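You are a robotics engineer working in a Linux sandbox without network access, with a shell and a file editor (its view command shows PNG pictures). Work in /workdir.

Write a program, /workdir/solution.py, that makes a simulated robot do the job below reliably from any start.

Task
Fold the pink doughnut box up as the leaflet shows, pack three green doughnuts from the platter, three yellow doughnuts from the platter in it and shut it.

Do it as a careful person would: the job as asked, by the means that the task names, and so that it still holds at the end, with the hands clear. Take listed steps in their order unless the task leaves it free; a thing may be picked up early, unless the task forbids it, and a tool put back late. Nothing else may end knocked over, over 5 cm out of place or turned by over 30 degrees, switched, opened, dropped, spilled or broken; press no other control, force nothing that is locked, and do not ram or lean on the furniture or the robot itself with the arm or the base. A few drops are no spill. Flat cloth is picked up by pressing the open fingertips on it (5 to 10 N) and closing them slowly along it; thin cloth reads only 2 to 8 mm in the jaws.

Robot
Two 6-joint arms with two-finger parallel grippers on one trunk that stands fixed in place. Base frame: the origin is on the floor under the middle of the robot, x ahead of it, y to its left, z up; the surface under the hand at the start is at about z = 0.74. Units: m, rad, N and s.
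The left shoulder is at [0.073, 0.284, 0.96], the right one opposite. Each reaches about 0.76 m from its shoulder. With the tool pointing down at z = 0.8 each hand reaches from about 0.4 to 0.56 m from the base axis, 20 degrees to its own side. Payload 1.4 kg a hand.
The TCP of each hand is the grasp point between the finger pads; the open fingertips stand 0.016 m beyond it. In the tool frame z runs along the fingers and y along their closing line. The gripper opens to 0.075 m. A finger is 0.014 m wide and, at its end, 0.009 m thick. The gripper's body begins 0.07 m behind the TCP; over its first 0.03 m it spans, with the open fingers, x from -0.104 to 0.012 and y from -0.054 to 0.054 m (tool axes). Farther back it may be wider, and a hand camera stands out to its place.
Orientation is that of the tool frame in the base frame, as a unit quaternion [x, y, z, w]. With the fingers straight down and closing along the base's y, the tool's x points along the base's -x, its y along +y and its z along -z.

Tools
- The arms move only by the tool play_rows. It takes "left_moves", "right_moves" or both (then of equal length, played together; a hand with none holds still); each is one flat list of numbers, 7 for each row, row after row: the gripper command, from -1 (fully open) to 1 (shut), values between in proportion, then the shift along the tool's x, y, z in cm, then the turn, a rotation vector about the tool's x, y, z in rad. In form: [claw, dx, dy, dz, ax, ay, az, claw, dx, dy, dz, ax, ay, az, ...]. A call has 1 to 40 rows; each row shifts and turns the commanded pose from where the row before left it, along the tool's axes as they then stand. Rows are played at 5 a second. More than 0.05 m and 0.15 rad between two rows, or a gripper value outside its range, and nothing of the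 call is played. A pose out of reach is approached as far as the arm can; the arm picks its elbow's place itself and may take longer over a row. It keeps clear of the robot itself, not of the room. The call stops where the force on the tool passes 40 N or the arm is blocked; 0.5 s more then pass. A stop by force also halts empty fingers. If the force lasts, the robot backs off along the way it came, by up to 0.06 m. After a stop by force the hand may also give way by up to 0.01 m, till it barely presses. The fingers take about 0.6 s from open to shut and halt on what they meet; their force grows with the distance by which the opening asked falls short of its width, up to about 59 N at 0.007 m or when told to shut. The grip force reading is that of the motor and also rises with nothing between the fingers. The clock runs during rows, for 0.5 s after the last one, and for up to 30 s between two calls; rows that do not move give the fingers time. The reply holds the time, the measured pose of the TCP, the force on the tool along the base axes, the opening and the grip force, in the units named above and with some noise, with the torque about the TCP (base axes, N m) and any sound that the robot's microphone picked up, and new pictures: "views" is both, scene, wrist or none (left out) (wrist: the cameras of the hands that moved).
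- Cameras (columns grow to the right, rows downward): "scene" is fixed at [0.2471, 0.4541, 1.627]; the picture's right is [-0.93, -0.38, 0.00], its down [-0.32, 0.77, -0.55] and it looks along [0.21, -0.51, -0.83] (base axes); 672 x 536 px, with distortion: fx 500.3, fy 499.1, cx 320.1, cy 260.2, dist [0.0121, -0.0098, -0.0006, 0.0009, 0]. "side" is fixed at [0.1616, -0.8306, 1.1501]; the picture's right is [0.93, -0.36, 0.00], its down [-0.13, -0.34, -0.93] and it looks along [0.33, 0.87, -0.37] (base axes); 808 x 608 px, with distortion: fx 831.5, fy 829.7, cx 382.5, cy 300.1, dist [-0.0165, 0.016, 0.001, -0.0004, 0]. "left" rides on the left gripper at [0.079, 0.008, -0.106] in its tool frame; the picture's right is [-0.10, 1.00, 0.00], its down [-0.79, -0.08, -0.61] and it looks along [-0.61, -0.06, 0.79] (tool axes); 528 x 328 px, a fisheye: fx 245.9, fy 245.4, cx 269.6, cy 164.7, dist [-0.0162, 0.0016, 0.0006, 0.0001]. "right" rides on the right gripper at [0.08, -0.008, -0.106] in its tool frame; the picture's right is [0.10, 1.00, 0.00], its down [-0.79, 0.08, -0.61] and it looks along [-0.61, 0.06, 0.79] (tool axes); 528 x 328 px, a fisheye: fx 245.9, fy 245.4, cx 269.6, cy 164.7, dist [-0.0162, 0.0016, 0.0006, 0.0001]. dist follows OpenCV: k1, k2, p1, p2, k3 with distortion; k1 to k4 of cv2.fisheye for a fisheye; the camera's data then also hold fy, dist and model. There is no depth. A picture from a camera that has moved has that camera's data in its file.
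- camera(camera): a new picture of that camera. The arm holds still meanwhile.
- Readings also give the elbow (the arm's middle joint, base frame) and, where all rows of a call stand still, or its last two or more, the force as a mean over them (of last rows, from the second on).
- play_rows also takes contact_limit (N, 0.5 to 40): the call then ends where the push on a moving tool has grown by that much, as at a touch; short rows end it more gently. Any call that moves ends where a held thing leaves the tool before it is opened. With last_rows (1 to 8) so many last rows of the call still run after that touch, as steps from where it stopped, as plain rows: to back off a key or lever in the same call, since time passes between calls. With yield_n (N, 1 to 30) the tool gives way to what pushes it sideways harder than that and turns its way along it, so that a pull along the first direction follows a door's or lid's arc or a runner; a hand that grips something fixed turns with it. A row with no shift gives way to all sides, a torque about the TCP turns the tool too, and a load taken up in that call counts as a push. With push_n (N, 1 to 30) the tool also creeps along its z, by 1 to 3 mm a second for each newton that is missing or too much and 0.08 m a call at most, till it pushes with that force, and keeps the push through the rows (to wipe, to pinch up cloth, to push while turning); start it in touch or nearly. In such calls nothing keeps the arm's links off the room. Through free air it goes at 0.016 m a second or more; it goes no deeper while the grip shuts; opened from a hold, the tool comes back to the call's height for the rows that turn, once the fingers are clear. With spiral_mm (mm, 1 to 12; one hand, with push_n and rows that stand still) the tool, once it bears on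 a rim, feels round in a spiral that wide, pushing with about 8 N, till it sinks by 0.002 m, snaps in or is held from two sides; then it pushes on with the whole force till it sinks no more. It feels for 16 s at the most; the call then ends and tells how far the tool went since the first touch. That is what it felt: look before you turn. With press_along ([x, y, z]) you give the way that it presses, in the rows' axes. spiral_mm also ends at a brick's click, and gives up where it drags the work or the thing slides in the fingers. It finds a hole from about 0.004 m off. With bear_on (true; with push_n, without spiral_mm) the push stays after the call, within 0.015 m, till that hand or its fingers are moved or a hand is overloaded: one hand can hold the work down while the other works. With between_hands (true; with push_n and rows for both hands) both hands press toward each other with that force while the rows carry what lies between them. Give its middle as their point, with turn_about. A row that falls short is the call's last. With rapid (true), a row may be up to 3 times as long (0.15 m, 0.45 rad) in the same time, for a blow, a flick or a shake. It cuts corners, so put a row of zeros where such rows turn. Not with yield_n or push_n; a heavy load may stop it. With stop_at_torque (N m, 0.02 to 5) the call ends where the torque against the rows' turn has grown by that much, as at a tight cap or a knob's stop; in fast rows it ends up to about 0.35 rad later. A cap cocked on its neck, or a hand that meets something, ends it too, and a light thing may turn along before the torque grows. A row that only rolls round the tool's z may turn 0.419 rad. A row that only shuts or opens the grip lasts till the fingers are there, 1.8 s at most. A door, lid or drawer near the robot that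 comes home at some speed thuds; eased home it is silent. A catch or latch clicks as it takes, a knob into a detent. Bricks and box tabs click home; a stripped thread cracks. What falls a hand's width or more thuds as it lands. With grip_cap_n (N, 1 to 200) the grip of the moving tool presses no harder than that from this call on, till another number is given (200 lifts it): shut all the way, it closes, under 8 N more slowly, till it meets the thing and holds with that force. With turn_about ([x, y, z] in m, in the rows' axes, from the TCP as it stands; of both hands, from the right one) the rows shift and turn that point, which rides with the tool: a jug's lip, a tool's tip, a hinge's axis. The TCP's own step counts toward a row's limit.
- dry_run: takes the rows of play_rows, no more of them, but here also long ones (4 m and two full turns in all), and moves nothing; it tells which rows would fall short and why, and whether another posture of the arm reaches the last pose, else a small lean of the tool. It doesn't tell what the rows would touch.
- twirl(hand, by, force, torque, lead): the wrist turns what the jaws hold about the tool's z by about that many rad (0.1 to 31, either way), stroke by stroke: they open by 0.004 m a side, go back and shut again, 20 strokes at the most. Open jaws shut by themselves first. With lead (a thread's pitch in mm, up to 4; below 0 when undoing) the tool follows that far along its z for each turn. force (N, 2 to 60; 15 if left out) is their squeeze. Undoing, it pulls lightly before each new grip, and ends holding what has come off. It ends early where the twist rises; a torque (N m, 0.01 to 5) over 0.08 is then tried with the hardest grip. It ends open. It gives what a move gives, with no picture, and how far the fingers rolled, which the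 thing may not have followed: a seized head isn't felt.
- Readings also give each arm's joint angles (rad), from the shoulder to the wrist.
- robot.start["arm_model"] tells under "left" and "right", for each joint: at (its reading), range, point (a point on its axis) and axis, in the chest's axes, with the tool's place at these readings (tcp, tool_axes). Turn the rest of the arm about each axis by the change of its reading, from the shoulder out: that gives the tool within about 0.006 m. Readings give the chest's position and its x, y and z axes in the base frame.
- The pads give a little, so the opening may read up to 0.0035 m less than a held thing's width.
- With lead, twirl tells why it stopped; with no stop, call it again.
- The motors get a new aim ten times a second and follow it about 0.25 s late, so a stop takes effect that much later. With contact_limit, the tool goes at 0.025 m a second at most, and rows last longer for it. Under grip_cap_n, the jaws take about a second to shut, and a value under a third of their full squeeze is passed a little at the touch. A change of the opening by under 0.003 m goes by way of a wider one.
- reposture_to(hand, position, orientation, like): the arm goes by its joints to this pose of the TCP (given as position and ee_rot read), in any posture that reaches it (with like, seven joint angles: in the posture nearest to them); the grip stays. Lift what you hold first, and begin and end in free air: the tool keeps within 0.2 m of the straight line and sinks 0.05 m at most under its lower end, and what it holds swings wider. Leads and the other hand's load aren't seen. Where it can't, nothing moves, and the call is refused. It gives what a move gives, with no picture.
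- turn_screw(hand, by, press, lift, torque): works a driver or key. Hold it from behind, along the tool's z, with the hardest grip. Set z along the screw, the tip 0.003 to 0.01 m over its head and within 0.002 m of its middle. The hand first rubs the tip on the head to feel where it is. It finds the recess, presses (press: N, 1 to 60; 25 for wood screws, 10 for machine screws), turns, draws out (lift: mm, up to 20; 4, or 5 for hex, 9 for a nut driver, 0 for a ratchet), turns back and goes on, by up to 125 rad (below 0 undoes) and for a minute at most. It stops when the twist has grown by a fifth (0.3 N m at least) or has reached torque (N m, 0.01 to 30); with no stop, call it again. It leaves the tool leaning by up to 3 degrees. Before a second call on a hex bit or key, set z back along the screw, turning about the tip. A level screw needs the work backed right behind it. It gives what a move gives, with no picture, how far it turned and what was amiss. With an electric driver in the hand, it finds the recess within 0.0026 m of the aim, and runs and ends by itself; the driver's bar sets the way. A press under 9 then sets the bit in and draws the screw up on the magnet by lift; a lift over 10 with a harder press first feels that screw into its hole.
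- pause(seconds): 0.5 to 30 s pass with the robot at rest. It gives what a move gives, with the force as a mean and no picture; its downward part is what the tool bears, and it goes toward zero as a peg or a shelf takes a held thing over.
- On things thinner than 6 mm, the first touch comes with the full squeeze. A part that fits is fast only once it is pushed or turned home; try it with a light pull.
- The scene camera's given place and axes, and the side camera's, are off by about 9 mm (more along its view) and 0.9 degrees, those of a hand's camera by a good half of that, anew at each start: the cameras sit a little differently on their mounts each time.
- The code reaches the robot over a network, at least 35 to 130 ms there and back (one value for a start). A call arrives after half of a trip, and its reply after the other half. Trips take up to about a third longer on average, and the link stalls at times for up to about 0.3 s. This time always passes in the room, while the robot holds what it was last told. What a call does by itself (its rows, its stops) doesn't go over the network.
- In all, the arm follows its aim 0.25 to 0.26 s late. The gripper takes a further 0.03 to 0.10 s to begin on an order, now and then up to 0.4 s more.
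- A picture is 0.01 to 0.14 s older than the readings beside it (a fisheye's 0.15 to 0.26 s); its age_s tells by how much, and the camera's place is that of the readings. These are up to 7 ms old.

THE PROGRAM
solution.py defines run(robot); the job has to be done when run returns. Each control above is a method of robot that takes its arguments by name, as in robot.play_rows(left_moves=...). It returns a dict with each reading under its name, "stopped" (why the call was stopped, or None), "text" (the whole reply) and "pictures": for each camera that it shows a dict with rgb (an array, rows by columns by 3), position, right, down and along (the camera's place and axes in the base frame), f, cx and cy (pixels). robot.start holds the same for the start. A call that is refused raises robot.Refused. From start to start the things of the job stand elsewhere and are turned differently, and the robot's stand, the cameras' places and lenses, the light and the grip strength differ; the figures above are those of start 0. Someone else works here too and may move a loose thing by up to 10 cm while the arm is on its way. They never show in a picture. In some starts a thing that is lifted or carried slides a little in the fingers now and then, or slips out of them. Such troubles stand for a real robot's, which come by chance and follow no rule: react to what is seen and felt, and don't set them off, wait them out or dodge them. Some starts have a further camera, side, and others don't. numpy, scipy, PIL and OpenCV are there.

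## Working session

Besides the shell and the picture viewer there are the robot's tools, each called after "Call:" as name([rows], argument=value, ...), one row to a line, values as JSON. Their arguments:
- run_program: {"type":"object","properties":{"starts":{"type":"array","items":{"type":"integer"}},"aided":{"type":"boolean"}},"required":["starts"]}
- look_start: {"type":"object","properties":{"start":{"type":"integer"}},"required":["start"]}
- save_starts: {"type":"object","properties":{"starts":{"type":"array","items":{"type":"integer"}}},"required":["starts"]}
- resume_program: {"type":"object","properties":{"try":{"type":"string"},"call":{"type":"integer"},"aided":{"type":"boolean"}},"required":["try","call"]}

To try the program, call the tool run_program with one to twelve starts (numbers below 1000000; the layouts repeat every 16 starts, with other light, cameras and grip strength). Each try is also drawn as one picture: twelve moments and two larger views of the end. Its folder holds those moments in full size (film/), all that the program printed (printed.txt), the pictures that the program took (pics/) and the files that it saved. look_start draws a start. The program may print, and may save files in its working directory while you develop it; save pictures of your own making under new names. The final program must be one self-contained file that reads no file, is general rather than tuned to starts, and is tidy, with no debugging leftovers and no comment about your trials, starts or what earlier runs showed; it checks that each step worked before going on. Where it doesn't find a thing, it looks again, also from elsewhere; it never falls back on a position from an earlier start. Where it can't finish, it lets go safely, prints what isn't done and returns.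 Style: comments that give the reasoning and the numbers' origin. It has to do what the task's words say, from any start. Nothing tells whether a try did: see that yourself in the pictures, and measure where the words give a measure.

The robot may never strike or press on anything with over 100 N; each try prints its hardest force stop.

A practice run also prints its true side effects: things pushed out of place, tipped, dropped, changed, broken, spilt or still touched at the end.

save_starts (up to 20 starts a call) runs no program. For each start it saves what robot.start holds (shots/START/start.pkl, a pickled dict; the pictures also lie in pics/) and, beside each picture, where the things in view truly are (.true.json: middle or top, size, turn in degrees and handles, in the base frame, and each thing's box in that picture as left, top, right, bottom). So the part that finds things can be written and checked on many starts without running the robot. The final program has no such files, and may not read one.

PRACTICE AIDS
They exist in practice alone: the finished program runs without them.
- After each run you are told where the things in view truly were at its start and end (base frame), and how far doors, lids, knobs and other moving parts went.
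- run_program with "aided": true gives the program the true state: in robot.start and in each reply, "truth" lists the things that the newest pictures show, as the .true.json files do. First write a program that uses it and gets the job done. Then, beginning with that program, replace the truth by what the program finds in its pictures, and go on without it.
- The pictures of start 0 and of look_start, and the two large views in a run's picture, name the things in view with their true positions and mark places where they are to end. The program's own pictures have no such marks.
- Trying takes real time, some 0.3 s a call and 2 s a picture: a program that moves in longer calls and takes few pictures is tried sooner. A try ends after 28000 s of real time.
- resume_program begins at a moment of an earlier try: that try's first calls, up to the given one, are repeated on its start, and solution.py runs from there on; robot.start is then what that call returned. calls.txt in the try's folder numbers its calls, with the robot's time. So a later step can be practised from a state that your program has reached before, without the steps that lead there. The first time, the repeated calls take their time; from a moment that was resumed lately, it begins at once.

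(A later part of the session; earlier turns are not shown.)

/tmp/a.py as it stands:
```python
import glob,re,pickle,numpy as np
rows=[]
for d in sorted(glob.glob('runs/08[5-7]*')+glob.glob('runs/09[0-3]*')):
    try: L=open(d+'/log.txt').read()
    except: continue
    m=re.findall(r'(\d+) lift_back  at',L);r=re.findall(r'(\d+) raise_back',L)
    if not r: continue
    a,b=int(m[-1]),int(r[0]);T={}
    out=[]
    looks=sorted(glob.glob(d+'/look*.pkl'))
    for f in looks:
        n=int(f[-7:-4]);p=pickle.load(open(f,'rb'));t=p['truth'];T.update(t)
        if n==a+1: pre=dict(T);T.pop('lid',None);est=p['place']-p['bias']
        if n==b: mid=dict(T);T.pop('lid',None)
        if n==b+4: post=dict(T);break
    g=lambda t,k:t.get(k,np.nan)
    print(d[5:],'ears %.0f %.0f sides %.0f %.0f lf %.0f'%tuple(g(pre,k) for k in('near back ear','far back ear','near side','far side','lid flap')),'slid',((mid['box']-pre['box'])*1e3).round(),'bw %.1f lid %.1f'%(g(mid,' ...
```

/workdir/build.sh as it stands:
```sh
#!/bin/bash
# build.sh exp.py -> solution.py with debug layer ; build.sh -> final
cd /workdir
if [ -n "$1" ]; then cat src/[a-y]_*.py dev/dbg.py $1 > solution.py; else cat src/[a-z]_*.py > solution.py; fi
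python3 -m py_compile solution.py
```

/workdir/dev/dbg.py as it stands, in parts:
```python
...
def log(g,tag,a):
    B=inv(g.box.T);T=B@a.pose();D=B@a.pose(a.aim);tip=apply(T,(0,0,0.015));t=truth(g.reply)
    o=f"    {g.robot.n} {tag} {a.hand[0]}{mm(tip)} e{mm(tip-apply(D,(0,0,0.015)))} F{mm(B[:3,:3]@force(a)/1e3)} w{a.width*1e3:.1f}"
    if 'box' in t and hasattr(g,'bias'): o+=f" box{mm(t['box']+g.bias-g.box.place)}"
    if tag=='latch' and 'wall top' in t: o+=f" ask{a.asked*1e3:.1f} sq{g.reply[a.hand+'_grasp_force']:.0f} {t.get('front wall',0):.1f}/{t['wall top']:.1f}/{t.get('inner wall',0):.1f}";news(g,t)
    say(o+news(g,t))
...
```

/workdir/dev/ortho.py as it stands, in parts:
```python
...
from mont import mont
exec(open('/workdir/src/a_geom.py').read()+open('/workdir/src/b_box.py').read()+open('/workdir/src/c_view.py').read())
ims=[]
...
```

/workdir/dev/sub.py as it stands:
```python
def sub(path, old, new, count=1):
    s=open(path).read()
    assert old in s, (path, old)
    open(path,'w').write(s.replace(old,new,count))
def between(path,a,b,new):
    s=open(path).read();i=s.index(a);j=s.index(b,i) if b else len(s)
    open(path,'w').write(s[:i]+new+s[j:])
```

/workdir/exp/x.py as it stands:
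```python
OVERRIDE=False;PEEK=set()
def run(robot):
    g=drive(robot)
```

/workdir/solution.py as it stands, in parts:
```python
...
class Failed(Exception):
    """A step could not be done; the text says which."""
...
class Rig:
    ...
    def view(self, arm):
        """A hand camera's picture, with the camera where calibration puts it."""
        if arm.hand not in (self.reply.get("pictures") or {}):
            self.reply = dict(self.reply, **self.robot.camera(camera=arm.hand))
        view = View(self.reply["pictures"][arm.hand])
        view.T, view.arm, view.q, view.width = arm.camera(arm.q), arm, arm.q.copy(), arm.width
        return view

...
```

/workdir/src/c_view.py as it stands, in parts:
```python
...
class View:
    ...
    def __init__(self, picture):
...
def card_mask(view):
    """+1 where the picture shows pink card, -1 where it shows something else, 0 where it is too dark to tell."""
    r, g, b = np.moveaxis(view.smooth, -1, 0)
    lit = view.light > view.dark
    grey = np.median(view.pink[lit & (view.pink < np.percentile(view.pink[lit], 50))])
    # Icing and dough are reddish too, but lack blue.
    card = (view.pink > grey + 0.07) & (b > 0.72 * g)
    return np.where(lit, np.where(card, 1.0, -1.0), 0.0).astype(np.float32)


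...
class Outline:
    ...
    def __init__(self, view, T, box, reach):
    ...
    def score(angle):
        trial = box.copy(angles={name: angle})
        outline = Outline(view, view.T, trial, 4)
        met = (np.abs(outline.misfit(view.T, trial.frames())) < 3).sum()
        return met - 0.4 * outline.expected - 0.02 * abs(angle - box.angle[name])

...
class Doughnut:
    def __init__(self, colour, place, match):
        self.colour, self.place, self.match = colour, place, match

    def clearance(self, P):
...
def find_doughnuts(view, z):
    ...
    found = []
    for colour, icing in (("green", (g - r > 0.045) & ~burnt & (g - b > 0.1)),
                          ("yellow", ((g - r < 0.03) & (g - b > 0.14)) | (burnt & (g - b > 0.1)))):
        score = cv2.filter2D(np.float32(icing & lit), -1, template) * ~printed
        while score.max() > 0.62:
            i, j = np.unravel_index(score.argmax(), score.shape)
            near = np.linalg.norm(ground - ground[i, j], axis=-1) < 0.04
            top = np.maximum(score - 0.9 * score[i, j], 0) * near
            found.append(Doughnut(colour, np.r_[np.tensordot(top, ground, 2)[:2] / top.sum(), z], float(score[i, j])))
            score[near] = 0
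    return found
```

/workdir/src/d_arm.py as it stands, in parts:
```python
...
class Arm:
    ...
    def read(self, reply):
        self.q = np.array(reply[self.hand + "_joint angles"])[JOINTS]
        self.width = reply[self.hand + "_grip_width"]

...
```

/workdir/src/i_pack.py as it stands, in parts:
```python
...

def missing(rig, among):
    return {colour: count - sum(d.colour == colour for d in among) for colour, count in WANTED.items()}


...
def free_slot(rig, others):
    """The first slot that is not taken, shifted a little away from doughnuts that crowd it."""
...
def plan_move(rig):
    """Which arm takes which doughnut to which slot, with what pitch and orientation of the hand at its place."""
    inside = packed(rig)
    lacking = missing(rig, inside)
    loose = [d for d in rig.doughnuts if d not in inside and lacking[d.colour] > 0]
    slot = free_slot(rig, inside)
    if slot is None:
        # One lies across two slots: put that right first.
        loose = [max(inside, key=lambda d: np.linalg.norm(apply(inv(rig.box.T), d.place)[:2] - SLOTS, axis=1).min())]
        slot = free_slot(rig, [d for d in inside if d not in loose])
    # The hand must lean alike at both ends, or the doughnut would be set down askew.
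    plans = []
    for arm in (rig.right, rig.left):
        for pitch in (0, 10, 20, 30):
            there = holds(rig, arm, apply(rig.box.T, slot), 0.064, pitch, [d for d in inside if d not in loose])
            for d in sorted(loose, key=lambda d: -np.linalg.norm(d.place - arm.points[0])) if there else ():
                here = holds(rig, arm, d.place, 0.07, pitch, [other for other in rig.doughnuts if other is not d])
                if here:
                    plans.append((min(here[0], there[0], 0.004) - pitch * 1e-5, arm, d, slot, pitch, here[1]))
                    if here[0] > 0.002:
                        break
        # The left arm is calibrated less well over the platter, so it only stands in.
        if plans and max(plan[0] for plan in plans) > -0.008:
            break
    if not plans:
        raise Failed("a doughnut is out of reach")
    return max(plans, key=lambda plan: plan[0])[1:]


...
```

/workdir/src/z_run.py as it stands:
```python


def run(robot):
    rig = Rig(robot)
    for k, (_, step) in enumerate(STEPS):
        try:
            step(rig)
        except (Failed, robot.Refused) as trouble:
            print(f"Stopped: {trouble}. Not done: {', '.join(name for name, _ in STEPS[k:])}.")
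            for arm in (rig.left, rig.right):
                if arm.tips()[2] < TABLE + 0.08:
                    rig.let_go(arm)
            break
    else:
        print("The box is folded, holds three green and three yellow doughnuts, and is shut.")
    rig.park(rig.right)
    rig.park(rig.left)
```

```bash
cd /workdir; sed -i "s#glob.glob('runs/08\[5-7\]\*')+glob.glob('runs/09\[0-3\]\*')#glob.glob('runs/094*')#; s/n==b+4/n>=b+4/; s/if n==b: /if b-2<=n<=b: /" /tmp/a.py; python3 /tmp/a.py | sed 's/\. / /g; s/  */ /g'; cat > dev/sumlog.py <<'E'
import sys,glob,re,collections
for d in sorted(glob.glob(f'runs/{sys.argv[1]}_*')):
    L=open(d+'/log.txt').read();c=collections.Counter(re.findall(r'^  \d+ (\w+) ',L,re.M))
    n=re.findall(r'nuts \d+ (.*)',L)
    print(d[5:],' '.join(f'{k}{v}' for k,v in c.items()),'| Again',L.count('Again'),'| last:',re.sub(r'\[[^]]*\]','',n[-1]) if n else '')
E
python3 dev/sumlog.py 094; grep -v "look\|nuts\|gap" runs/094_start273/log.txt | cut -c1-130 | sed -n 1,200p | tr '\n' '|' | sed 's/  */ /g'
```

```text
094_start258 ears 84 83 sides 89 89 lf 75 slid [0 6 0.] bw 17.5 lid nan slid [0 0 0.] bw 41.8 lid nan
094_start259 ears 83 83 sides 90 90 lf 75 slid [-1 2 0.] bw 16.6 lid nan slid [0 0 0.] bw 42.0 lid nan
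094_start260 ears 84 83 sides 89 90 lf 75 slid [-2 6 0.] bw 16.7 lid nan slid [0 0 0.] bw 41.8 lid nan
094_start262 ears 83 83 sides 89 90 lf 75 slid [-2 4 0.] bw 16.4 lid nan slid [ 0 -1 0.] bw 41.6 lid nan
094_start263 ears 83 83 sides 89 90 lf 75 slid [ 1 10 0.] bw 17.2 lid nan slid [0 0 0.] bw 41.9 lid nan
094_start264 ears 82 83 sides 90 90 lf 75 slid [0 5 0.] bw 16.1 lid nan slid [0 0 0.] bw 41.7 lid nan
094_start266 ears 84 83 sides 89 90 lf 75 slid [-2 3 0.] bw 16.8 lid nan slid [ 0 0 -17.] bw 41.7 lid nan
094_start271 ears 83 82 sides 90 90 lf 75 slid [ 1 5 17.] bw 16.6 lid nan slid [0 0 0.] bw 41.8 lid nan
094_start272 ears 83 83 sides 90 90 lf 75 slid [3 2 0.] bw 16.7 lid nan slid [-1 1 0.] bw 41.7 lid nan
094_start273 ears 83 83 sides 89 91 lf 75 slid [ -2 6 -17.] bw 16.3 lid nan slid [-1 0 0.] bw 41.8 lid nan
094_start258 pinch7 fold10 carry6 twist4 tilt1 latch1 roll1 lift_back1 raise_back1 pack_one7 shut1 | Again 0 | last: 6 in g g g y y y true g g g y y y
094_start259 slide2 pinch7 fold10 twist4 carry6 tilt1 latch1 roll1 lift_back1 raise_back1 pack_one6 shut1 | Again 0 | last: 6 in g g g y y y true g g g y y y
094_start260 pinch9 fold11 twist4 carry7 tilt1 latch1 roll1 lift_back1 raise_back1 pack_one6 shut1 | Again 0 | last: 6 in g g g y y y true g g g y y y
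094_start262 slide3 pinch6 fold10 carry7 twist4 tilt1 latch1 roll1 lift_back1 raise_back1 pack_one6 shut1 | Again 0 | last: 6 in g g g y y y true g g g y y y
094_start263 slide1 pinch8 fold10 twist4 carry6 tilt1 latch1 roll1 lift_back1 raise_back1 pack_one8 shut1 | Again 1 | last: 6 in g g g y y y true g g g y y y
094_start264 pinch9 fold10 slide1 carry8 twist4 tilt1 latch1 roll1 lift_back1 raise_back1 pack_one6 shut1 | Again 0 | last: 6 in g g y y y g true g g g y y y
094_start266 pinch7 fold11 twist4 carry8 tilt1 latch1 roll1 lift_back1 raise_back1 pack_one6 shut1 | Again 0 | last: 6 in g g g y y y true g g g y y y
094_start271 pinch6 fold10 slide1 carry9 twist4 tilt1 latch1 roll1 lift_back1 raise_back1 pack_one7 shut1 | Again 0 | last: 6 in g g g y y y true g g g y y y
094_start272 slide2 pinch6 fold11 carry11 twist4 tilt1 latch1 roll1 lift_back1 raise_back1 pack_one6 shut1 | Again 0 | last: 6 in g g g y y y true g g g y y y
094_start273 slide4 pinch14 fold14 twist4 carry8 tilt1 latch1 roll1 lift_back1 raise_back1 pack_one6 shut1 | Again 0 | last: 6 in g g g y y y true g g g y y y
 room 0.192/0.192 0.556/0.564 misfits [1. 0.7 0.7 0.6 0.9 0.7 0.9 0.6 0.4 0.9 0.3] z0.7401|DONE 0 prepare call 16 t72 cpu21| 16 slide at[389,256,-131]| 19 slide at[398,258,-130]| 22 pinch ns>14 at[388,260,-145] ns=14| 29 slide at[397,258,-138]| 36 no card sq42 l[-126,-1,31] e[-15,-1,-6] F[0,0,1] w0.0 box[-3,-1,-10]| 32 fold ns>15 at[393,258,-139]| 40 pinch ns>15 at[388,258,-143]| 47 slide at[399,257,-135]| 54 no card sq42 l[-126,-2,32] e[-15,-2,-4] F[0,0,2] w0.0 box[-1,0,6] ns=17| 50 fold ns>17 at[395,258,-131]| TXT 62 stopped in row 7 (left hand): the force on the tool passed its li| 62 pinch l[-126,16,5] e[0,0,0] F[0,0,0] w61.4 box[-1,6,-23]| 58 pinch ns>16 at[397,256,-134]| 65 fold ns>50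 at[404,263,-114] ns=48| 72 fold ns>90 at[381,279,-9] ns=88 nbe=-15 nfe=-14| 78 pinch fs>18 at[380,273,-11] fs=16| 85 fold fs>52 at[373,275,-24] fs=53| 91 fold fs>89 at[404,278,-7] fs=90 fbe=-21 ffe=-21|DONE 1 fold_sides call 97 t368 cpu84| 97 twist nfe>86 at[385,286,129] nfe=81| 102 carry at[363,287,8]| 106 twist ffe>83 at[367,294,-62] ffe=80 fs=86 ns=86|DONE 2 fold_front_ears call 111 t445 cpu103| 111 tilt at[377,291,-32] ns=88 fw=28|DONE 3 lift_front call 115 t472 cpu108| 115 carry at[366,190,8] fs=83 fs=89 ffe=81 fw=23| TXT 129 stopped in row 8 (right hand): the held thing left the tool; the | TXT 130 stopped in row 1 (right hand): the held thing left the tool; the | TXT 133 stopped in row 2 (right hand): the held thing left the tool; the | 133 roll l[-2,42,9] e[0,0,0] F[0,0,0] w0.1 box[3,-4,-15] fw=90 iw=101 wt=78 nfe=90 ffe=90| TXT 134 heard: click, click| 133 latch at[361,194,10]| 119 roll at[367,183,18] wt=82 iw=97|DONE 4 roll_front call 139 t539 cpu120| 139 carry at[406,167,-1]| 143 twist nbe>83 at[400,169,-22] nbe=84| 151 twist fbe>84 at[399,169,-23] fbe=84|DONE 5 fold_back_ears call 160 t641 cpu140| 160 pinch nw>-0 at[392,173,-6]| 167 pinch nw>5 at[387,175,9] nw=5| 174 pinch nw>16 at[388,174,10] nw=15| 181 fold nw>55 at[385,178,-22] nw=48| 187 carry at[406,167,0] fs=90| 191 fold nw>86 at[398,166,-18] nw=85| 197 carry at[379,252,-4]| 201 pinch fw>0 at[379,258,-24] fw=3| 208 pinch fw>17 at[378,253,-16] fw=20| 219 no card sq39 l[110,221,19] e[4,1,-12] F[0,-1,-1] w0.1 box[-9,-7,14] fw=15| 215 fold fw>12 at[371,249,10]| 222 pinch fw>20 at[361,249,39] fw=22| 229 carry at[381,249,-1]| 237 no card sq26 l[114,223,25] e[8,3,-5] F[0,0,0] w7.1 box[-16,-3,-2] fw=44| 233 fold fw>15 at[365,250,6] fw=22| 240 pinch fw>19 at[361,250,30] fw=24| 247 carry at[382,250,-3]| 251 fold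 fw>51 at[382,252,14] fw=53| 257 fold fw>86 at[379,257,11] fw=86| 263 pinch lf>8 at[379,254,4] lf=16| 270 pinch lf>12 at[380,246,0] lf=22| 277 pinch lf>18 at[383,244,-1] lf=24| 284 fold lf>55 at[382,242,-6] lf=52| 290 fold lf>75 at[381,238,-9] lf=75|DONE 6 crease_lid call 296 t1101 cpu199| 296 carry at[369,153,-8]| 302 lift_back at[367,162,-18] bw=16| 308 raise_back at[364,167,-9] bw=42|DONE 7 fold_back call 313 t1183 cpu209| 313 pack_one at[367,163,-15]| 324 pack_one at[369,166,-10] bw=35| 335 pack_one at[360,167,6]| 345 pack_one at[368,163,37]| 355 pack_one at[366,162,16]| 365 pack_one at[366,163,24]|DONE 8 pack call 375 t1365 cpu242| 375 shut at[363,151,7]|DONE 9 shut_lid call 394 t1424 cpu246|
```

```bash
cd /workdir; ls view | head -20
```

```text
a.png
b.png
c.png
m.png
m2.png
```

```bash
cd /workdir; python3 - <<'E'
import sys;sys.path.insert(0,'dev')
from sub import *
sub('src/i_pack.py','''        slot = free_slot(rig, [d for d in inside if d not in loose])
''','''        slot = free_slot(rig, [d for d in inside if d not in loose])
        if slot is None:
            raise Failed("the doughnuts in the box leave no room")
''')
sub('src/z_run.py','''        except (Failed, robot.Refused) as trouble:
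            print(''','''        except Exception as trouble:  # whatever it is, the hands must not stay on the box
            print(''')
E
./build.sh; python3 -m pyflakes solution.py 2>/dev/null || python3 - <<'E'
import ast,re
s=open('/workdir/solution.py').read();t=ast.parse(s)
names=[n.name for n in ast.walk(t) if isinstance(n,(ast.FunctionDef,ast.ClassDef))]+[x.id for n in t.body if isinstance(n,ast.Assign) for tt in n.targets for x in ast.walk(tt) if isinstance(x,ast.Name)]
print('unused:',[n for n in set(names) if len(re.findall(r'\b'+n+r'\b',s))<2])
for f in ast.walk(t):
    if isinstance(f,ast.FunctionDef):
        st={x.id for x in ast.walk(f) if isinstance(x,ast.Name) and isinstance(x.ctx,ast.Store)}|{a.arg for a in f.args.args};ld={x.id for x in ast.walk(f) if isinstance(x,ast.Name) and isinstance(x.ctx,ast.Load)}
        u=st-ld-{'_','self'}
        if u: print(f.name,u)
attrs={x.attr for x in ast.walk(t) if isinstance(x,ast.Attribute) and isinstance(x.ctx,ast.Store)}-{x.attr for x in ast.walk(t) if isinstance(x,ast.Attribute) and isinstance(x.ctx,ast.Load)}
print(attrs, max(len(l) for l in s.split('\n')))
E
head -12 solution.py; wc solution.py
```

```text
unused: []
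card_mask {'r'}
missing {'rig'}
{'match'} 144
import re
from contextlib import suppress

import cv2
import numpy as np
from scipy.ndimage import map_coordinates
from scipy.spatial.transform import Rotation

TABLE = 0.74  # height of the table top, as given; refined when the arms are calibrated
UP = np.array([0.0, 0.0, 1.0])


 1910 13029 97202 solution.py
```

```bash
cd /workdir; grep -n "match\b" src/*.py dev/*.py | cut -c1-150; python3 - <<'E'
import sys,re;sys.path.insert(0,'dev')
from sub import *
sub('src/c_view.py','''    r, g, b = np.moveaxis(view.smooth, -1, 0)
    lit = view.light > view.dark
''','''    _, g, b = np.moveaxis(view.smooth, -1, 0)
    lit = view.light > view.dark
''')
sub('src/c_view.py','''    def __init__(self, colour, place, match):
        self.colour, self.place, self.match = colour, place, match
''','''    def __init__(self, colour, place):
        self.colour, self.place = colour, place
''')
sub('src/c_view.py',''' / top.sum(), z], float(score[i, j])))''',''' / top.sum(), z]))''')
s=open('src/i_pack.py').read().replace('missing(rig, ','missing(');open('src/i_pack.py','w').write(s)
s=open('src/a_geom.py').read()
open('src/a_geom.py','w').write('''"""Fold the pink doughnut box, pack three green and three yellow doughnuts in it and shut it.

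The arms are soft and their readings are off by centimetres, so the program first calibrates them on the flat blank.
From then on it keeps a model of the box (its place and the angle of each crease), plans every stroke on that model,
fits the model to a hand camera's picture before and after the stroke, and repeats what has not worked.
Lengths are in metres, forces in newtons, and angles in degrees unless they belong to joints or poses.
"""
'''+s)
E
./build.sh exp/x.py && python3 dev/mock3.py 3 | tail -2; ./build.sh; grep -n "missing(" solution.py
```

```text
src/c_view.py:243:    def __init__(self, colour, place, match):
src/c_view.py:244:        self.colour, self.place, self.match = colour, place, match
src/f_rig.py:185:            place, match = search_box(view, Box((0.4, 0.2, 0)), np.radians(np.arange(-180, 180, 4)))
src/f_rig.py:186:            if match > 0.4:
dev/n1.py:5:    for x in find_doughnuts(v,d['z']+MIDDLE): p=v.project(x.place+0.005*UP).astype(int).tolist();cv2.circle(im,p,3,(0,0,255),-1);cv2.putTe
dev/t6.py:9:            e=min([d.place[:2]-t['centre'][:2] for t in T if t['name'][0]==d.colour[0]] or [d.place[:2]],key=np.linalg.norm);o+=f' {d.colo
FAILED 0 TypeError('Doughnut.__init__() takes 3 positional arguments but 4 were given')
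1594:def missing(among):
1609:    until(lambda: max(missing(rig.doughnuts).values()) <= 0, attempt, len(spots), "not all doughnuts were found")
1645:    lacking = missing(inside)
1731:        return max(missing(packed(rig)).values()) <= 0
```

```bash
cd /workdir; grep -n "Doughnut(" dev/mock3.py | cut -c1-220; sed -i -E 's/(Doughnut\([^)]*\)?[^)]*),1\)/\1)/' dev/mock3.py; grep -n "Doughnut(" dev/mock3.py | cut -c1-220;  ./build.sh exp/x.py && python3 dev/mock3.py 3 | tail -2; ./build.sh; cp solution.py dev/final_v1.py
```

```text
29:    if not g.doughnuts: g.doughnuts=[Doughnut({'g':'green','y':'yellow'}[c],np.array(p),1) for c,p in {(c,tuple(p)) for c,p,_ in T['nuts']}];g.all=list(g.doughnuts)
29:    if not g.doughnuts: g.doughnuts=[Doughnut({'g':'green','y':'yellow'}[c],np.array(p)) for c,p in {(c,tuple(p)) for c,p,_ in T['nuts']}];g.all=list(g.doughnuts)
ALL DONE
```

Call:
run_program(starts=[1001,1002,1003,1004,1005,1006,1007,1008,1009,1013,1016,1019])

```text
start 1001: the program ran to its end; ended at 1326 s after 351 calls; force stops 2, the hardest at 40 N; side effects: none; picture: runs/095_start1001/film.png
truly, at the start (base frame, m): pink doughnut box middle [0.399, 0.183, 0.741], turned 3.0 degrees; green doughnut middle [0.341, -0.255, 0.755], turned -73.0 degrees; pink doughnut box inside top [0.399, 0.184, 0.743], turned 3.0 degrees; green doughnut middle [0.288, -0.158, 0.755], turned 74.0 degrees; green doughnut middle [0.437, -0.201, 0.755], turned -2.0 degrees; yellow doughnut middle [0.266, -0.233, 0.755], turned 145.0 degrees; yellow doughnut middle [0.416, -0.276, 0.755], turned 69.0 degrees; yellow doughnut middle [0.363, -0.18, 0.755], turned -144.0 degrees; pink doughnut box left front ear middle [0.27, 0.069, 0.741], turned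 to -0.0 degrees (shut 90.0, open 0.0); platter middle [0.352, -0.217, 0.746], turned -106.0 degrees; pink doughnut box left side middle [0.265, 0.176, 0.741], turned to 0.0 degrees (shut 90.0, open 0.0); pink doughnut box wall top middle [0.405, 0.049, 0.741], turned to -0.0 degrees (shut 90.0, open 0.0); pink doughnut box front wall middle [0.404, 0.076, 0.741], turned to -0.0 degrees (shut 90.0, open 0.0); pink doughnut box inner wall middle [0.406, 0.021, 0.741], turned to -0.0 degrees (shut 90.0, open 0.0); purple t-shirt middle [0.375, -0.523, 0.77]; washing basket middle [0.37, -0.515, 0.762], turned -90.0 degrees
truly, at the end (base frame, m): pink doughnut box middle [0.38, 0.146, 0.741], turned 0.0 degrees; green doughnut middle [0.443, 0.18, 0.754], turned 40.0 degrees; pink doughnut box inside top [0.38, 0.147, 0.743], turned 0.0 degrees; green doughnut middle [0.445, 0.118, 0.754], turned -48.0 degrees; green doughnut middle [0.379, 0.171, 0.754], turned 67.0 degrees; yellow doughnut middle [0.324, 0.181, 0.754], turned 80.0 degrees; yellow doughnut middle [0.315, 0.112, 0.754], turned 113.0 degrees; yellow doughnut middle [0.383, 0.105, 0.754], turned 66.0 degrees; platter middle [0.349, -0.192, 0.746], turned -111.0 degrees; purple t-shirt middle [0.375, -0.523, 0.77]; washing basket middle [0.37, -0.515, 0.762], turned -90.0 degrees; pink doughnut box left back ear middle [0.299, 0.225, 0.766], turned to 89.6 degrees (shut 90.0, open 0.0); pink doughnut box back wall middle [0.381, 0.227, 0.766], turned to 89.9 degrees (shut 90.0, open 0.0); pink doughnut box right back ear middle [0.463, 0.223, 0.766], turned to 89.6 degrees (shut 90.0, open 0.0); pink doughnut box left lid wing middle [0.275, 0.149, 0.768], turned to 87.9 degrees (shut 90.0, open 0.0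); pink doughnut box left side middle [0.271, 0.147, 0.766], turned to 89.5 degrees (shut 90.0, open 0.0)
truly, parts that move: pink doughnut box left front ear turns from 90 (shut) to 0 (open) degrees: -0 at the start, -30.9 to 142.1 on the way, 89.6 at the end; pink doughnut box left side turns from 90 (shut) to 0 (open) degrees: 0 at the start, 0 to 148.8 on the way, 89.5 at the end; pink doughnut box wall top turns from 90 (shut) to 0 (open) degrees: -0 at the start, -0 to 97.6 on the way, 83.1 at the end; pink doughnut box front wall turns from 90 (shut) to 0 (open) degrees: -0 at the start, -0 to 91.1 on the way, 89.4 at the end; pink doughnut box inner wall turns from 90 (shut) to 0 (open) degrees: -0 at the start, -0 to 110.2 on the way, 96 at the end; pink doughnut box left back ear turns from 90 (shut) to 0 (open) degrees: 0 at the start, -31.4 to 144.3 on the way, 89.6 at the end; pink doughnut box left lid wing turns from 90 (shut) to 0 (open) degrees: 0 at the start, 0 to 142.6 on the way, 87.9 at the end; pink doughnut box back wall turns from 90 (shut) to 0 (open) degrees: -0 at the start, -1.5 to 90.5 on the way, 89.9 at the end
The box is folded, holds three green and three yellow doughnuts, and is shut.

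start 1002: the program ran to its end; ended at 1378 s after 386 calls; force stops 0; side effects: none; picture: runs/095_start1002/film.png
truly, at the start (base frame, m): pink doughnut box middle [0.44, 0.125, 0.741], turned 3.0 degrees; green doughnut middle [0.447, -0.273, 0.755], turned -73.0 degrees; pink doughnut box inside top [0.44, 0.127, 0.743], turned 3.0 degrees; green doughnut middle [0.393, -0.176, 0.755], turned 74.0 degrees; green doughnut middle [0.543, -0.218, 0.755], turned -2.0 degrees; yellow doughnut middle [0.372, -0.252, 0.755], turned 145.0 degrees; yellow doughnut middle [0.468, -0.197, 0.755], turned -144.0 degrees; yellow doughnut middle [0.522, -0.294, 0.755], turned 69.0 degrees; pink doughnut box left front ear middle [0.313, 0.01, 0.741], turned to -0.0 degrees (shut 90.0, open 0.0); pink doughnut box left side middle [0.307, 0.118, 0.741], turned to 0.0 degrees (shut 90.0, open 0.0); platter middle [0.458, -0.235, 0.746], turned -106.0 degrees; pink doughnut box front wall middle [0.447, 0.019, 0.741], turned to -0.0 degrees (shut 90.0, open 0.0); pink doughnut box left back ear middle [0.301, 0.223, 0.741], turned to 0.0 degrees (shut 90.0, open 0.0); pink doughnut box wall top middle [0.448, -0.009, 0.741], turned to -0.0 degrees (shut 90.0, open 0.0); pink doughnut box inner wall middle [0.45, -0.036, 0.741], turned to -0.0 degrees (shut 90.0, open 0.0); pink doughnut box back wall middle [0.434, 0.231, 0.741], turned to -0.0 degrees (shut 90.0, open 0.0)
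truly, at the end (base frame, m): pink doughnut box middle [0.383, 0.12, 0.741], turned -1.0 degrees; green doughnut middle [0.448, 0.148, 0.754], turned 117.0 degrees; pink doughnut box inside top [0.383, 0.121, 0.743], turned -1.0 degrees; green doughnut middle [0.316, 0.089, 0.754], turned -87.0 degrees; green doughnut middle [0.381, 0.092, 0.754], turned 98.0 degrees; yellow doughnut middle [0.325, 0.154, 0.754], turned 55.0 degrees; yellow doughnut middle [0.441, 0.092, 0.754], turned -24.0 degrees; yellow doughnut middle [0.394, 0.159, 0.754], turned 146.0 degrees; platter middle [0.458, -0.235, 0.746], turned -106.0 degrees; purple t-shirt middle [0.425, -0.573, 0.77]; washing basket middle [0.42, -0.565, 0.762], turned -90.0 degrees; pink doughnut box left back ear middle [0.303, 0.199, 0.766], turned to 89.9 degrees (shut 90.0, open 0.0); pink doughnut box back wall middle [0.385, 0.201, 0.766], turned to 90.4 degrees (shut 90.0, open 0.0); pink doughnut box right back ear middle [0.466, 0.196, 0.766], turned to 89.9 degrees (shut 90.0, open 0.0); pink doughnut box left lid wing middle [0.278, 0.124, 0.768], turned to 87.9 degrees (shut 90.0, open 0.0); pink doughnut box left side middle [0.274, 0.122, 0.766], turned to 89.5 degrees (shut 90.0, open 0.0)
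truly, parts that move: pink doughnut box left front ear turns from 90 (shut) to 0 (open) degrees: -0 at the start, -31.9 to 143.7 on the way, 89.6 at the end; pink doughnut box left side turns from 90 (shut) to 0 (open) degrees: 0 at the start, 0 to 149 on the way, 89.5 at the end; pink doughnut box front wall turns from 90 (shut) to 0 (open) degrees: -0 at the start, -0 to 90.8 on the way, 89.5 at the end; pink doughnut box left back ear turns from 90 (shut) to 0 (open) degrees: 0 at the start, -32.4 to 144.5 on the way, 89.9 at the end; pink doughnut box wall top turns from 90 (shut) to 0 (open) degrees: -0 at the start, -0 to 97.8 on the way, 79.6 at the end; pink doughnut box inner wall turns from 90 (shut) to 0 (open) degrees: -0 at the start, -0 to 109 on the way, 99.4 at the end; pink doughnut box back wall turns from 90 (shut) to 0 (open) degrees: -0 at the start, -1.7 to 90.5 on the way, 90.4 at the end; pink doughnut box left lid wing turns from 90 (shut) to 0 (open) degrees: 0 at the start, 0 to 144 on the way, 87.9 at the end
The box is folded, holds three green and three yellow doughnuts, and is shut.

start 1003: the program ran to its end; ended at 1197 s after 331 calls; force stops 2, the hardest at 40 N; side effects: none; picture: runs/095_start1003/film.png
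truly, at the start (base frame, m): pink doughnut box middle [0.334, 0.189, 0.741], turned 0.0 degrees; green doughnut middle [0.349, -0.064, 0.755], turned 123.0 degrees; pink doughnut box inside top [0.334, 0.191, 0.743], turned 0.0 degrees; green doughnut middle [0.426, -0.143, 0.755], turned -90.0 degrees; green doughnut middle [0.27, -0.142, 0.755], turned -166.0 degrees; yellow doughnut middle [0.271, -0.064, 0.755], turned -95.0 degrees; yellow doughnut middle [0.348, -0.142, 0.755], turned 52.0 degrees; yellow doughnut middle [0.427, -0.065, 0.755], turned -19.0 degrees; pink doughnut box front wall middle [0.334, 0.083, 0.741], turned to -0.0 degrees (shut 90.0, open 0.0); platter middle [0.348, -0.103, 0.746], turned 90.0 degrees; pink doughnut box wall top middle [0.334, 0.055, 0.741], turned to -0.0 degrees (shut 90.0, open 0.0); pink doughnut box inner wall middle [0.334, 0.027, 0.741], turned to -0.0 degrees (shut 90.0, open 0.0); pink doughnut box left front ear middle [0.2, 0.082, 0.741], turned to -0.0 degrees (shut 90.0, open 0.0); pink doughnut box left side middle [0.201, 0.189, 0.741], turned to 0.0 degrees (shut 90.0, open 0.0); pink doughnut box right front ear middle [0.467, 0.081, 0.741], turned to -0.0 degrees (shut 90.0, open 0.0); pink doughnut box right side middle [0.468, 0.189, 0.741], turned to 0.0 degrees (shut 90.0, open 0.0)
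truly, at the end (base frame, m): pink doughnut box middle [0.392, 0.14, 0.741], turned -1.0 degrees; green doughnut middle [0.448, 0.174, 0.754], turned -16.0 degrees; pink doughnut box inside top [0.392, 0.142, 0.743], turned -1.0 degrees; green doughnut middle [0.457, 0.113, 0.754], turned 124.0 degrees; green doughnut middle [0.389, 0.108, 0.754], turned 104.0 degrees; yellow doughnut middle [0.328, 0.173, 0.754], turned 40.0 degrees; yellow doughnut middle [0.325, 0.104, 0.754], turned -53.0 degrees; yellow doughnut middle [0.383, 0.18, 0.754], turned 147.0 degrees; purple t-shirt middle [0.325, -0.473, 0.77]; washing basket middle [0.32, -0.465, 0.762], turned -90.0 degrees; pink doughnut box left back ear middle [0.311, 0.219, 0.766], turned to 89.4 degrees (shut 90.0, open 0.0); platter middle [0.349, -0.102, 0.746], turned 90.0 degrees; pink doughnut box back wall middle [0.392, 0.223, 0.766], turned to 87.3 degrees (shut 90.0, open 0.0); pink doughnut box right back ear middle [0.474, 0.218, 0.766], turned to 89.4 degrees (shut 90.0, open 0.0); pink doughnut box left lid wing middle [0.286, 0.145, 0.773], turned to 87.8 degrees (shut 90.0, open 0.0); pink doughnut box lid middle [0.392, 0.147, 0.792], turned to 91.5 degrees (shut 90.0, open 0.0)
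truly, parts that move: pink doughnut box front wall turns from 90 (shut) to 0 (open) degrees: -0 at the start, -0 to 90.7 on the way, 89.5 at the end; pink doughnut box wall top turns from 90 (shut) to 0 (open) degrees: -0 at the start, -0 to 97.5 on the way, 80.5 at the end; pink doughnut box inner wall turns from 90 (shut) to 0 (open) degrees: -0 at the start, -0 to 109.1 on the way, 98.6 at the end; pink doughnut box left front ear turns from 90 (shut) to 0 (open) degrees: -0 at the start, -33.6 to 144.1 on the way, 89.6 at the end; pink doughnut box left side turns from 90 (shut) to 0 (open) degrees: 0 at the start, 0 to 149.4 on the way, 88.7 at the end; pink doughnut box right front ear turns from 90 (shut) to 0 (open) degrees: -0 at the start, -44.1 to 135.1 on the way, 89.6 at the end; pink doughnut box right side turns from 90 (shut) to 0 (open) degrees: 0 at the start, 0 to 152 on the way, 89.4 at the end; pink doughnut box back wall turns from 90 (shut) to 0 (open) degrees: -0 at the start, -1.6 to 90.5 on the way, 87.3 at the end
The box is folded, holds three green and three yellow doughnuts, and is shut.

start 1004: the program ran to its end; ended at 1145 s after 314 calls; force stops 2, the hardest at 40 N; side effects: none; picture: runs/095_start1004/film.png
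truly, at the start (base frame, m): pink doughnut box middle [0.399, 0.234, 0.741], turned -7.0 degrees; green doughnut middle [0.421, -0.053, 0.755], turned 114.0 degrees; pink doughnut box inside top [0.399, 0.236, 0.743], turned -7.0 degrees; green doughnut middle [0.448, -0.207, 0.755], turned -170.0 degrees; green doughnut middle [0.511, -0.116, 0.755], turned 43.0 degrees; yellow doughnut middle [0.525, -0.193, 0.755], turned -99.0 degrees; yellow doughnut middle [0.435, -0.13, 0.755], turned -28.0 degrees; yellow doughnut middle [0.498, -0.04, 0.755], turned -175.0 degrees; pink doughnut box left front ear middle [0.254, 0.143, 0.741], turned to -0.0 degrees (shut 90.0, open 0.0); pink doughnut box front wall middle [0.386, 0.129, 0.741], turned to -0.0 degrees (shut 90.0, open 0.0); pink doughnut box wall top middle [0.383, 0.101, 0.741], turned to -0.0 degrees (shut 90.0, open 0.0); pink doughnut box inner wall middle [0.38, 0.074, 0.741], turned to -0.0 degrees (shut 90.0, open 0.0); pink doughnut box left side middle [0.266, 0.25, 0.741], turned to 0.0 degrees (shut 90.0, open 0.0); purple t-shirt middle [0.375, -0.473, 0.77]; washing basket middle [0.37, -0.465, 0.762], turned -90.0 degrees; pink doughnut box right front ear middle [0.519, 0.112, 0.741], turned to -0.0 degrees (shut 90.0, open 0.0)
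truly, at the end (base frame, m): pink doughnut box middle [0.389, 0.126, 0.741], turned -2.0 degrees; green doughnut middle [0.33, 0.156, 0.754], turned 15.0 degrees; pink doughnut box inside top [0.389, 0.128, 0.743], turned -2.0 degrees; green doughnut middle [0.323, 0.1, 0.754], turned 84.0 degrees; green doughnut middle [0.391, 0.103, 0.754], turned -92.0 degrees; yellow doughnut middle [0.45, 0.169, 0.754], turned -161.0 degrees; yellow doughnut middle [0.45, 0.1, 0.754], turned -69.0 degrees; yellow doughnut middle [0.392, 0.159, 0.754], turned 19.0 degrees; purple t-shirt middle [0.375, -0.473, 0.77]; washing basket middle [0.37, -0.465, 0.762], turned -90.0 degrees; pink doughnut box left back ear middle [0.31, 0.207, 0.766], turned to 89.6 degrees (shut 90.0, open 0.0); pink doughnut box back wall middle [0.392, 0.208, 0.766], turned to 89.9 degrees (shut 90.0, open 0.0); platter middle [0.473, -0.123, 0.746], turned 10.0 degrees; pink doughnut box right back ear middle [0.473, 0.202, 0.766], turned to 89.6 degrees (shut 90.0, open 0.0); pink doughnut box left lid wing middle [0.284, 0.132, 0.769], turned to 87.9 degrees (shut 90.0, open 0.0); pink doughnut box left side middle [0.28, 0.13, 0.766], turned to 89.5 degrees (shut 90.0, open 0.0)
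truly, parts that move: pink doughnut box left front ear turns from 90 (shut) to 0 (open) degrees: -0 at the start, -30.6 to 142.7 on the way, 89.6 at the end; pink doughnut box front wall turns from 90 (shut) to 0 (open) degrees: -0 at the start, -0 to 90.9 on the way, 89.5 at the end; pink doughnut box wall top turns from 90 (shut) to 0 (open) degrees: -0 at the start, -0 to 97.7 on the way, 82 at the end; pink doughnut box inner wall turns from 90 (shut) to 0 (open) degrees: -0 at the start, -0 to 109.1 on the way, 97.1 at the end; pink doughnut box left side turns from 90 (shut) to 0 (open) degrees: 0 at the start, 0 to 148.7 on the way, 89.5 at the end; pink doughnut box right front ear turns from 90 (shut) to 0 (open) degrees: -0 at the start, -42.7 to 138.2 on the way, 89.6 at the end; pink doughnut box left back ear turns from 90 (shut) to 0 (open) degrees: 0 at the start, -31.1 to 144.7 on the way, 89.6 at the end; pink doughnut box back wall turns from 90 (shut) to 0 (open) degrees: -0 at the start, -1.6 to 90.5 on the way, 89.9 at the end
The box is folded, holds three green and three yellow doughnuts, and is shut.

start 1005: the program ran to its end; ended at 1080 s after 292 calls; force stops 0; side effects: none; picture: runs/095_start1005/film.png
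truly, at the start (base frame, m): pink doughnut box middle [0.398, 0.18, 0.741], turned 34.0 degrees; green doughnut middle [0.357, -0.176, 0.755], turned -53.0 degrees; pink doughnut box inside top [0.397, 0.182, 0.743], turned 34.0 degrees; green doughnut middle [0.274, -0.103, 0.755], turned 94.0 degrees; green doughnut middle [0.43, -0.093, 0.755], turned 18.0 degrees; yellow doughnut middle [0.352, -0.098, 0.755], turned -124.0 degrees; yellow doughnut middle [0.435, -0.171, 0.755], turned 89.0 degrees; yellow doughnut middle [0.279, -0.181, 0.755], turned 165.0 degrees; platter middle [0.355, -0.137, 0.746], turned -86.0 degrees; pink doughnut box left side middle [0.287, 0.106, 0.741], turned to 0.0 degrees (shut 90.0, open 0.0); pink doughnut box left back ear middle [0.228, 0.194, 0.741], turned to 0.0 degrees (shut 90.0, open 0.0); pink doughnut box left front ear middle [0.347, 0.017, 0.741], turned to -0.0 degrees (shut 90.0, open 0.0); pink doughnut box back wall middle [0.338, 0.268, 0.741], turned to -0.0 degrees (shut 90.0, open 0.0); pink doughnut box left lid wing middle [0.178, 0.286, 0.741], turned to 0.0 degrees (shut 90.0, open 0.0); pink doughnut box front wall middle [0.457, 0.092, 0.741], turned to -0.0 degrees (shut 90.0, open 0.0); pink doughnut box wall top middle [0.473, 0.069, 0.741], turned to -0.0 degrees (shut 90.0, open 0.0)
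truly, at the end (base frame, m): pink doughnut box middle [0.383, 0.131, 0.741], turned 1.0 degrees; green doughnut middle [0.445, 0.173, 0.754], turned 23.0 degrees; pink doughnut box inside top [0.383, 0.133, 0.743], turned 1.0 degrees; green doughnut middle [0.324, 0.161, 0.754], turned 4.0 degrees; green doughnut middle [0.386, 0.164, 0.754], turned -28.0 degrees; yellow doughnut middle [0.455, 0.106, 0.754], turned 89.0 degrees; yellow doughnut middle [0.309, 0.101, 0.754], turned -110.0 degrees; yellow doughnut middle [0.379, 0.106, 0.754], turned -121.0 degrees; purple t-shirt middle [0.375, -0.523, 0.77]; washing basket middle [0.37, -0.515, 0.762], turned -90.0 degrees; platter middle [0.354, -0.137, 0.746], turned -86.0 degrees; pink doughnut box left back ear middle [0.3, 0.208, 0.766], turned to 89.8 degrees (shut 90.0, open 0.0); pink doughnut box back wall middle [0.382, 0.213, 0.766], turned to 90.4 degrees (shut 90.0, open 0.0); pink doughnut box left lid wing middle [0.278, 0.132, 0.768], turned to 87.9 degrees (shut 90.0, open 0.0); pink doughnut box lid middle [0.383, 0.136, 0.787], turned to 92.0 degrees (shut 90.0, open 0.0); pink doughnut box left side middle [0.274, 0.13, 0.766], turned to 89.5 degrees (shut 90.0, open 0.0)
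truly, parts that move: pink doughnut box left side turns from 90 (shut) to 0 (open) degrees: 0 at the start, 0 to 149.2 on the way, 89.5 at the end; pink doughnut box left back ear turns from 90 (shut) to 0 (open) degrees: 0 at the start, -33.1 to 145 on the way, 89.8 at the end; pink doughnut box left front ear turns from 90 (shut) to 0 (open) degrees: -0 at the start, -32.6 to 145.7 on the way, 89.6 at the end; pink doughnut box back wall turns from 90 (shut) to 0 (open) degrees: -0 at the start, -1.6 to 90.5 on the way, 90.4 at the end; pink doughnut box left lid wing turns from 90 (shut) to 0 (open) degrees: 0 at the start, 0 to 142.9 on the way, 87.9 at the end; pink doughnut box front wall turns from 90 (shut) to 0 (open) degrees: -0 at the start, -0 to 90.7 on the way, 89.5 at the end; pink doughnut box wall top turns from 90 (shut) to 0 (open) degrees: -0 at the start, -0 to 97.5 on the way, 83.1 at the end; pink doughnut box lid turns from 90 (shut) to 0 (open) degrees: -0 at the start, -1 to 92 on the way, 92 at the end
The box is folded, holds three green and three yellow doughnuts, and is shut.

start 1006: the program ran to its end; ended at 1091 s after 293 calls; force stops 0; side effects: none; picture: runs/095_start1006/film.png
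truly, at the start (base frame, m): pink doughnut box middle [0.449, 0.244, 0.741], turned -5.0 degrees; green doughnut middle [0.445, -0.131, 0.755], turned -69.0 degrees; pink doughnut box inside top [0.449, 0.245, 0.743], turned -5.0 degrees; green doughnut middle [0.385, -0.039, 0.755], turned 78.0 degrees; green doughnut middle [0.537, -0.07, 0.755], turned 2.0 degrees; yellow doughnut middle [0.522, -0.147, 0.755], turned 73.0 degrees; yellow doughnut middle [0.369, -0.115, 0.755], turned 149.0 degrees; yellow doughnut middle [0.461, -0.054, 0.755], turned -140.0 degrees; pink doughnut box left front ear middle [0.307, 0.148, 0.741], turned to -0.0 degrees (shut 90.0, open 0.0); pink doughnut box front wall middle [0.44, 0.138, 0.741], turned to -0.0 degrees (shut 90.0, open 0.0); pink doughnut box left side middle [0.316, 0.255, 0.741], turned to 0.0 degrees (shut 90.0, open 0.0); pink doughnut box wall top middle [0.437, 0.11, 0.741], turned to -0.0 degrees (shut 90.0, open 0.0); pink doughnut box inner wall middle [0.435, 0.083, 0.741], turned to -0.0 degrees (shut 90.0, open 0.0); purple t-shirt middle [0.425, -0.473, 0.77]; pink doughnut box left back ear middle [0.326, 0.361, 0.741], turned to 0.0 degrees (shut 90.0, open 0.0); pink doughnut box back wall middle [0.459, 0.349, 0.741], turned to -0.0 degrees (shut 90.0, open 0.0)
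truly, at the end (base frame, m): pink doughnut box middle [0.378, 0.143, 0.741], turned 2.0 degrees; green doughnut middle [0.437, 0.182, 0.754], turned 34.0 degrees; pink doughnut box inside top [0.378, 0.145, 0.743], turned 2.0 degrees; green doughnut middle [0.316, 0.11, 0.754], turned -81.0 degrees; green doughnut middle [0.371, 0.183, 0.754], turned 142.0 degrees; yellow doughnut middle [0.314, 0.173, 0.754], turned -26.0 degrees; yellow doughnut middle [0.442, 0.12, 0.754], turned -139.0 degrees; yellow doughnut middle [0.38, 0.116, 0.754], turned -104.0 degrees; purple t-shirt middle [0.425, -0.473, 0.77]; washing basket middle [0.42, -0.465, 0.762], turned -90.0 degrees; pink doughnut box left back ear middle [0.295, 0.219, 0.766], turned to 89.6 degrees (shut 90.0, open 0.0); pink doughnut box back wall middle [0.376, 0.225, 0.766], turned to 90.0 degrees (shut 90.0, open 0.0); platter middle [0.454, -0.093, 0.746], turned -102.0 degrees; pink doughnut box right back ear middle [0.458, 0.224, 0.766], turned to 89.6 degrees (shut 90.0, open 0.0); pink doughnut box left lid wing middle [0.273, 0.143, 0.768], turned to 87.9 degrees (shut 90.0, open 0.0); pink doughnut box left side middle [0.269, 0.14, 0.766], turned to 89.5 degrees (shut 90.0, open 0.0)
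truly, parts that move: pink doughnut box left front ear turns from 90 (shut) to 0 (open) degrees: -0 at the start, -31.2 to 144.8 on the way, 89.6 at the end; pink doughnut box front wall turns from 90 (shut) to 0 (open) degrees: -0 at the start, -0 to 90.7 on the way, 89.5 at the end; pink doughnut box left side turns from 90 (shut) to 0 (open) degrees: 0 at the start, 0 to 148.9 on the way, 89.5 at the end; pink doughnut box wall top turns from 90 (shut) to 0 (open) degrees: -0 at the start, -0 to 97.9 on the way, 81 at the end; pink doughnut box inner wall turns from 90 (shut) to 0 (open) degrees: -0 at the start, -0 to 109.8 on the way, 98.1 at the end; pink doughnut box left back ear turns from 90 (shut) to 0 (open) degrees: 0 at the start, -31.7 to 144.3 on the way, 89.6 at the end; pink doughnut box back wall turns from 90 (shut) to 0 (open) degrees: -0 at the start, -1.6 to 90.5 on the way, 90 at the end; pink doughnut box left lid wing turns from 90 (shut) to 0 (open) degrees: 0 at the start, 0 to 144 on the way, 87.9 at the end
The box is folded, holds three green and three yellow doughnuts, and is shut.

start 1007: the program ran to its end; ended at 1195 s after 334 calls; force stops 0; side effects: none; picture: runs/095_start1007/film.png
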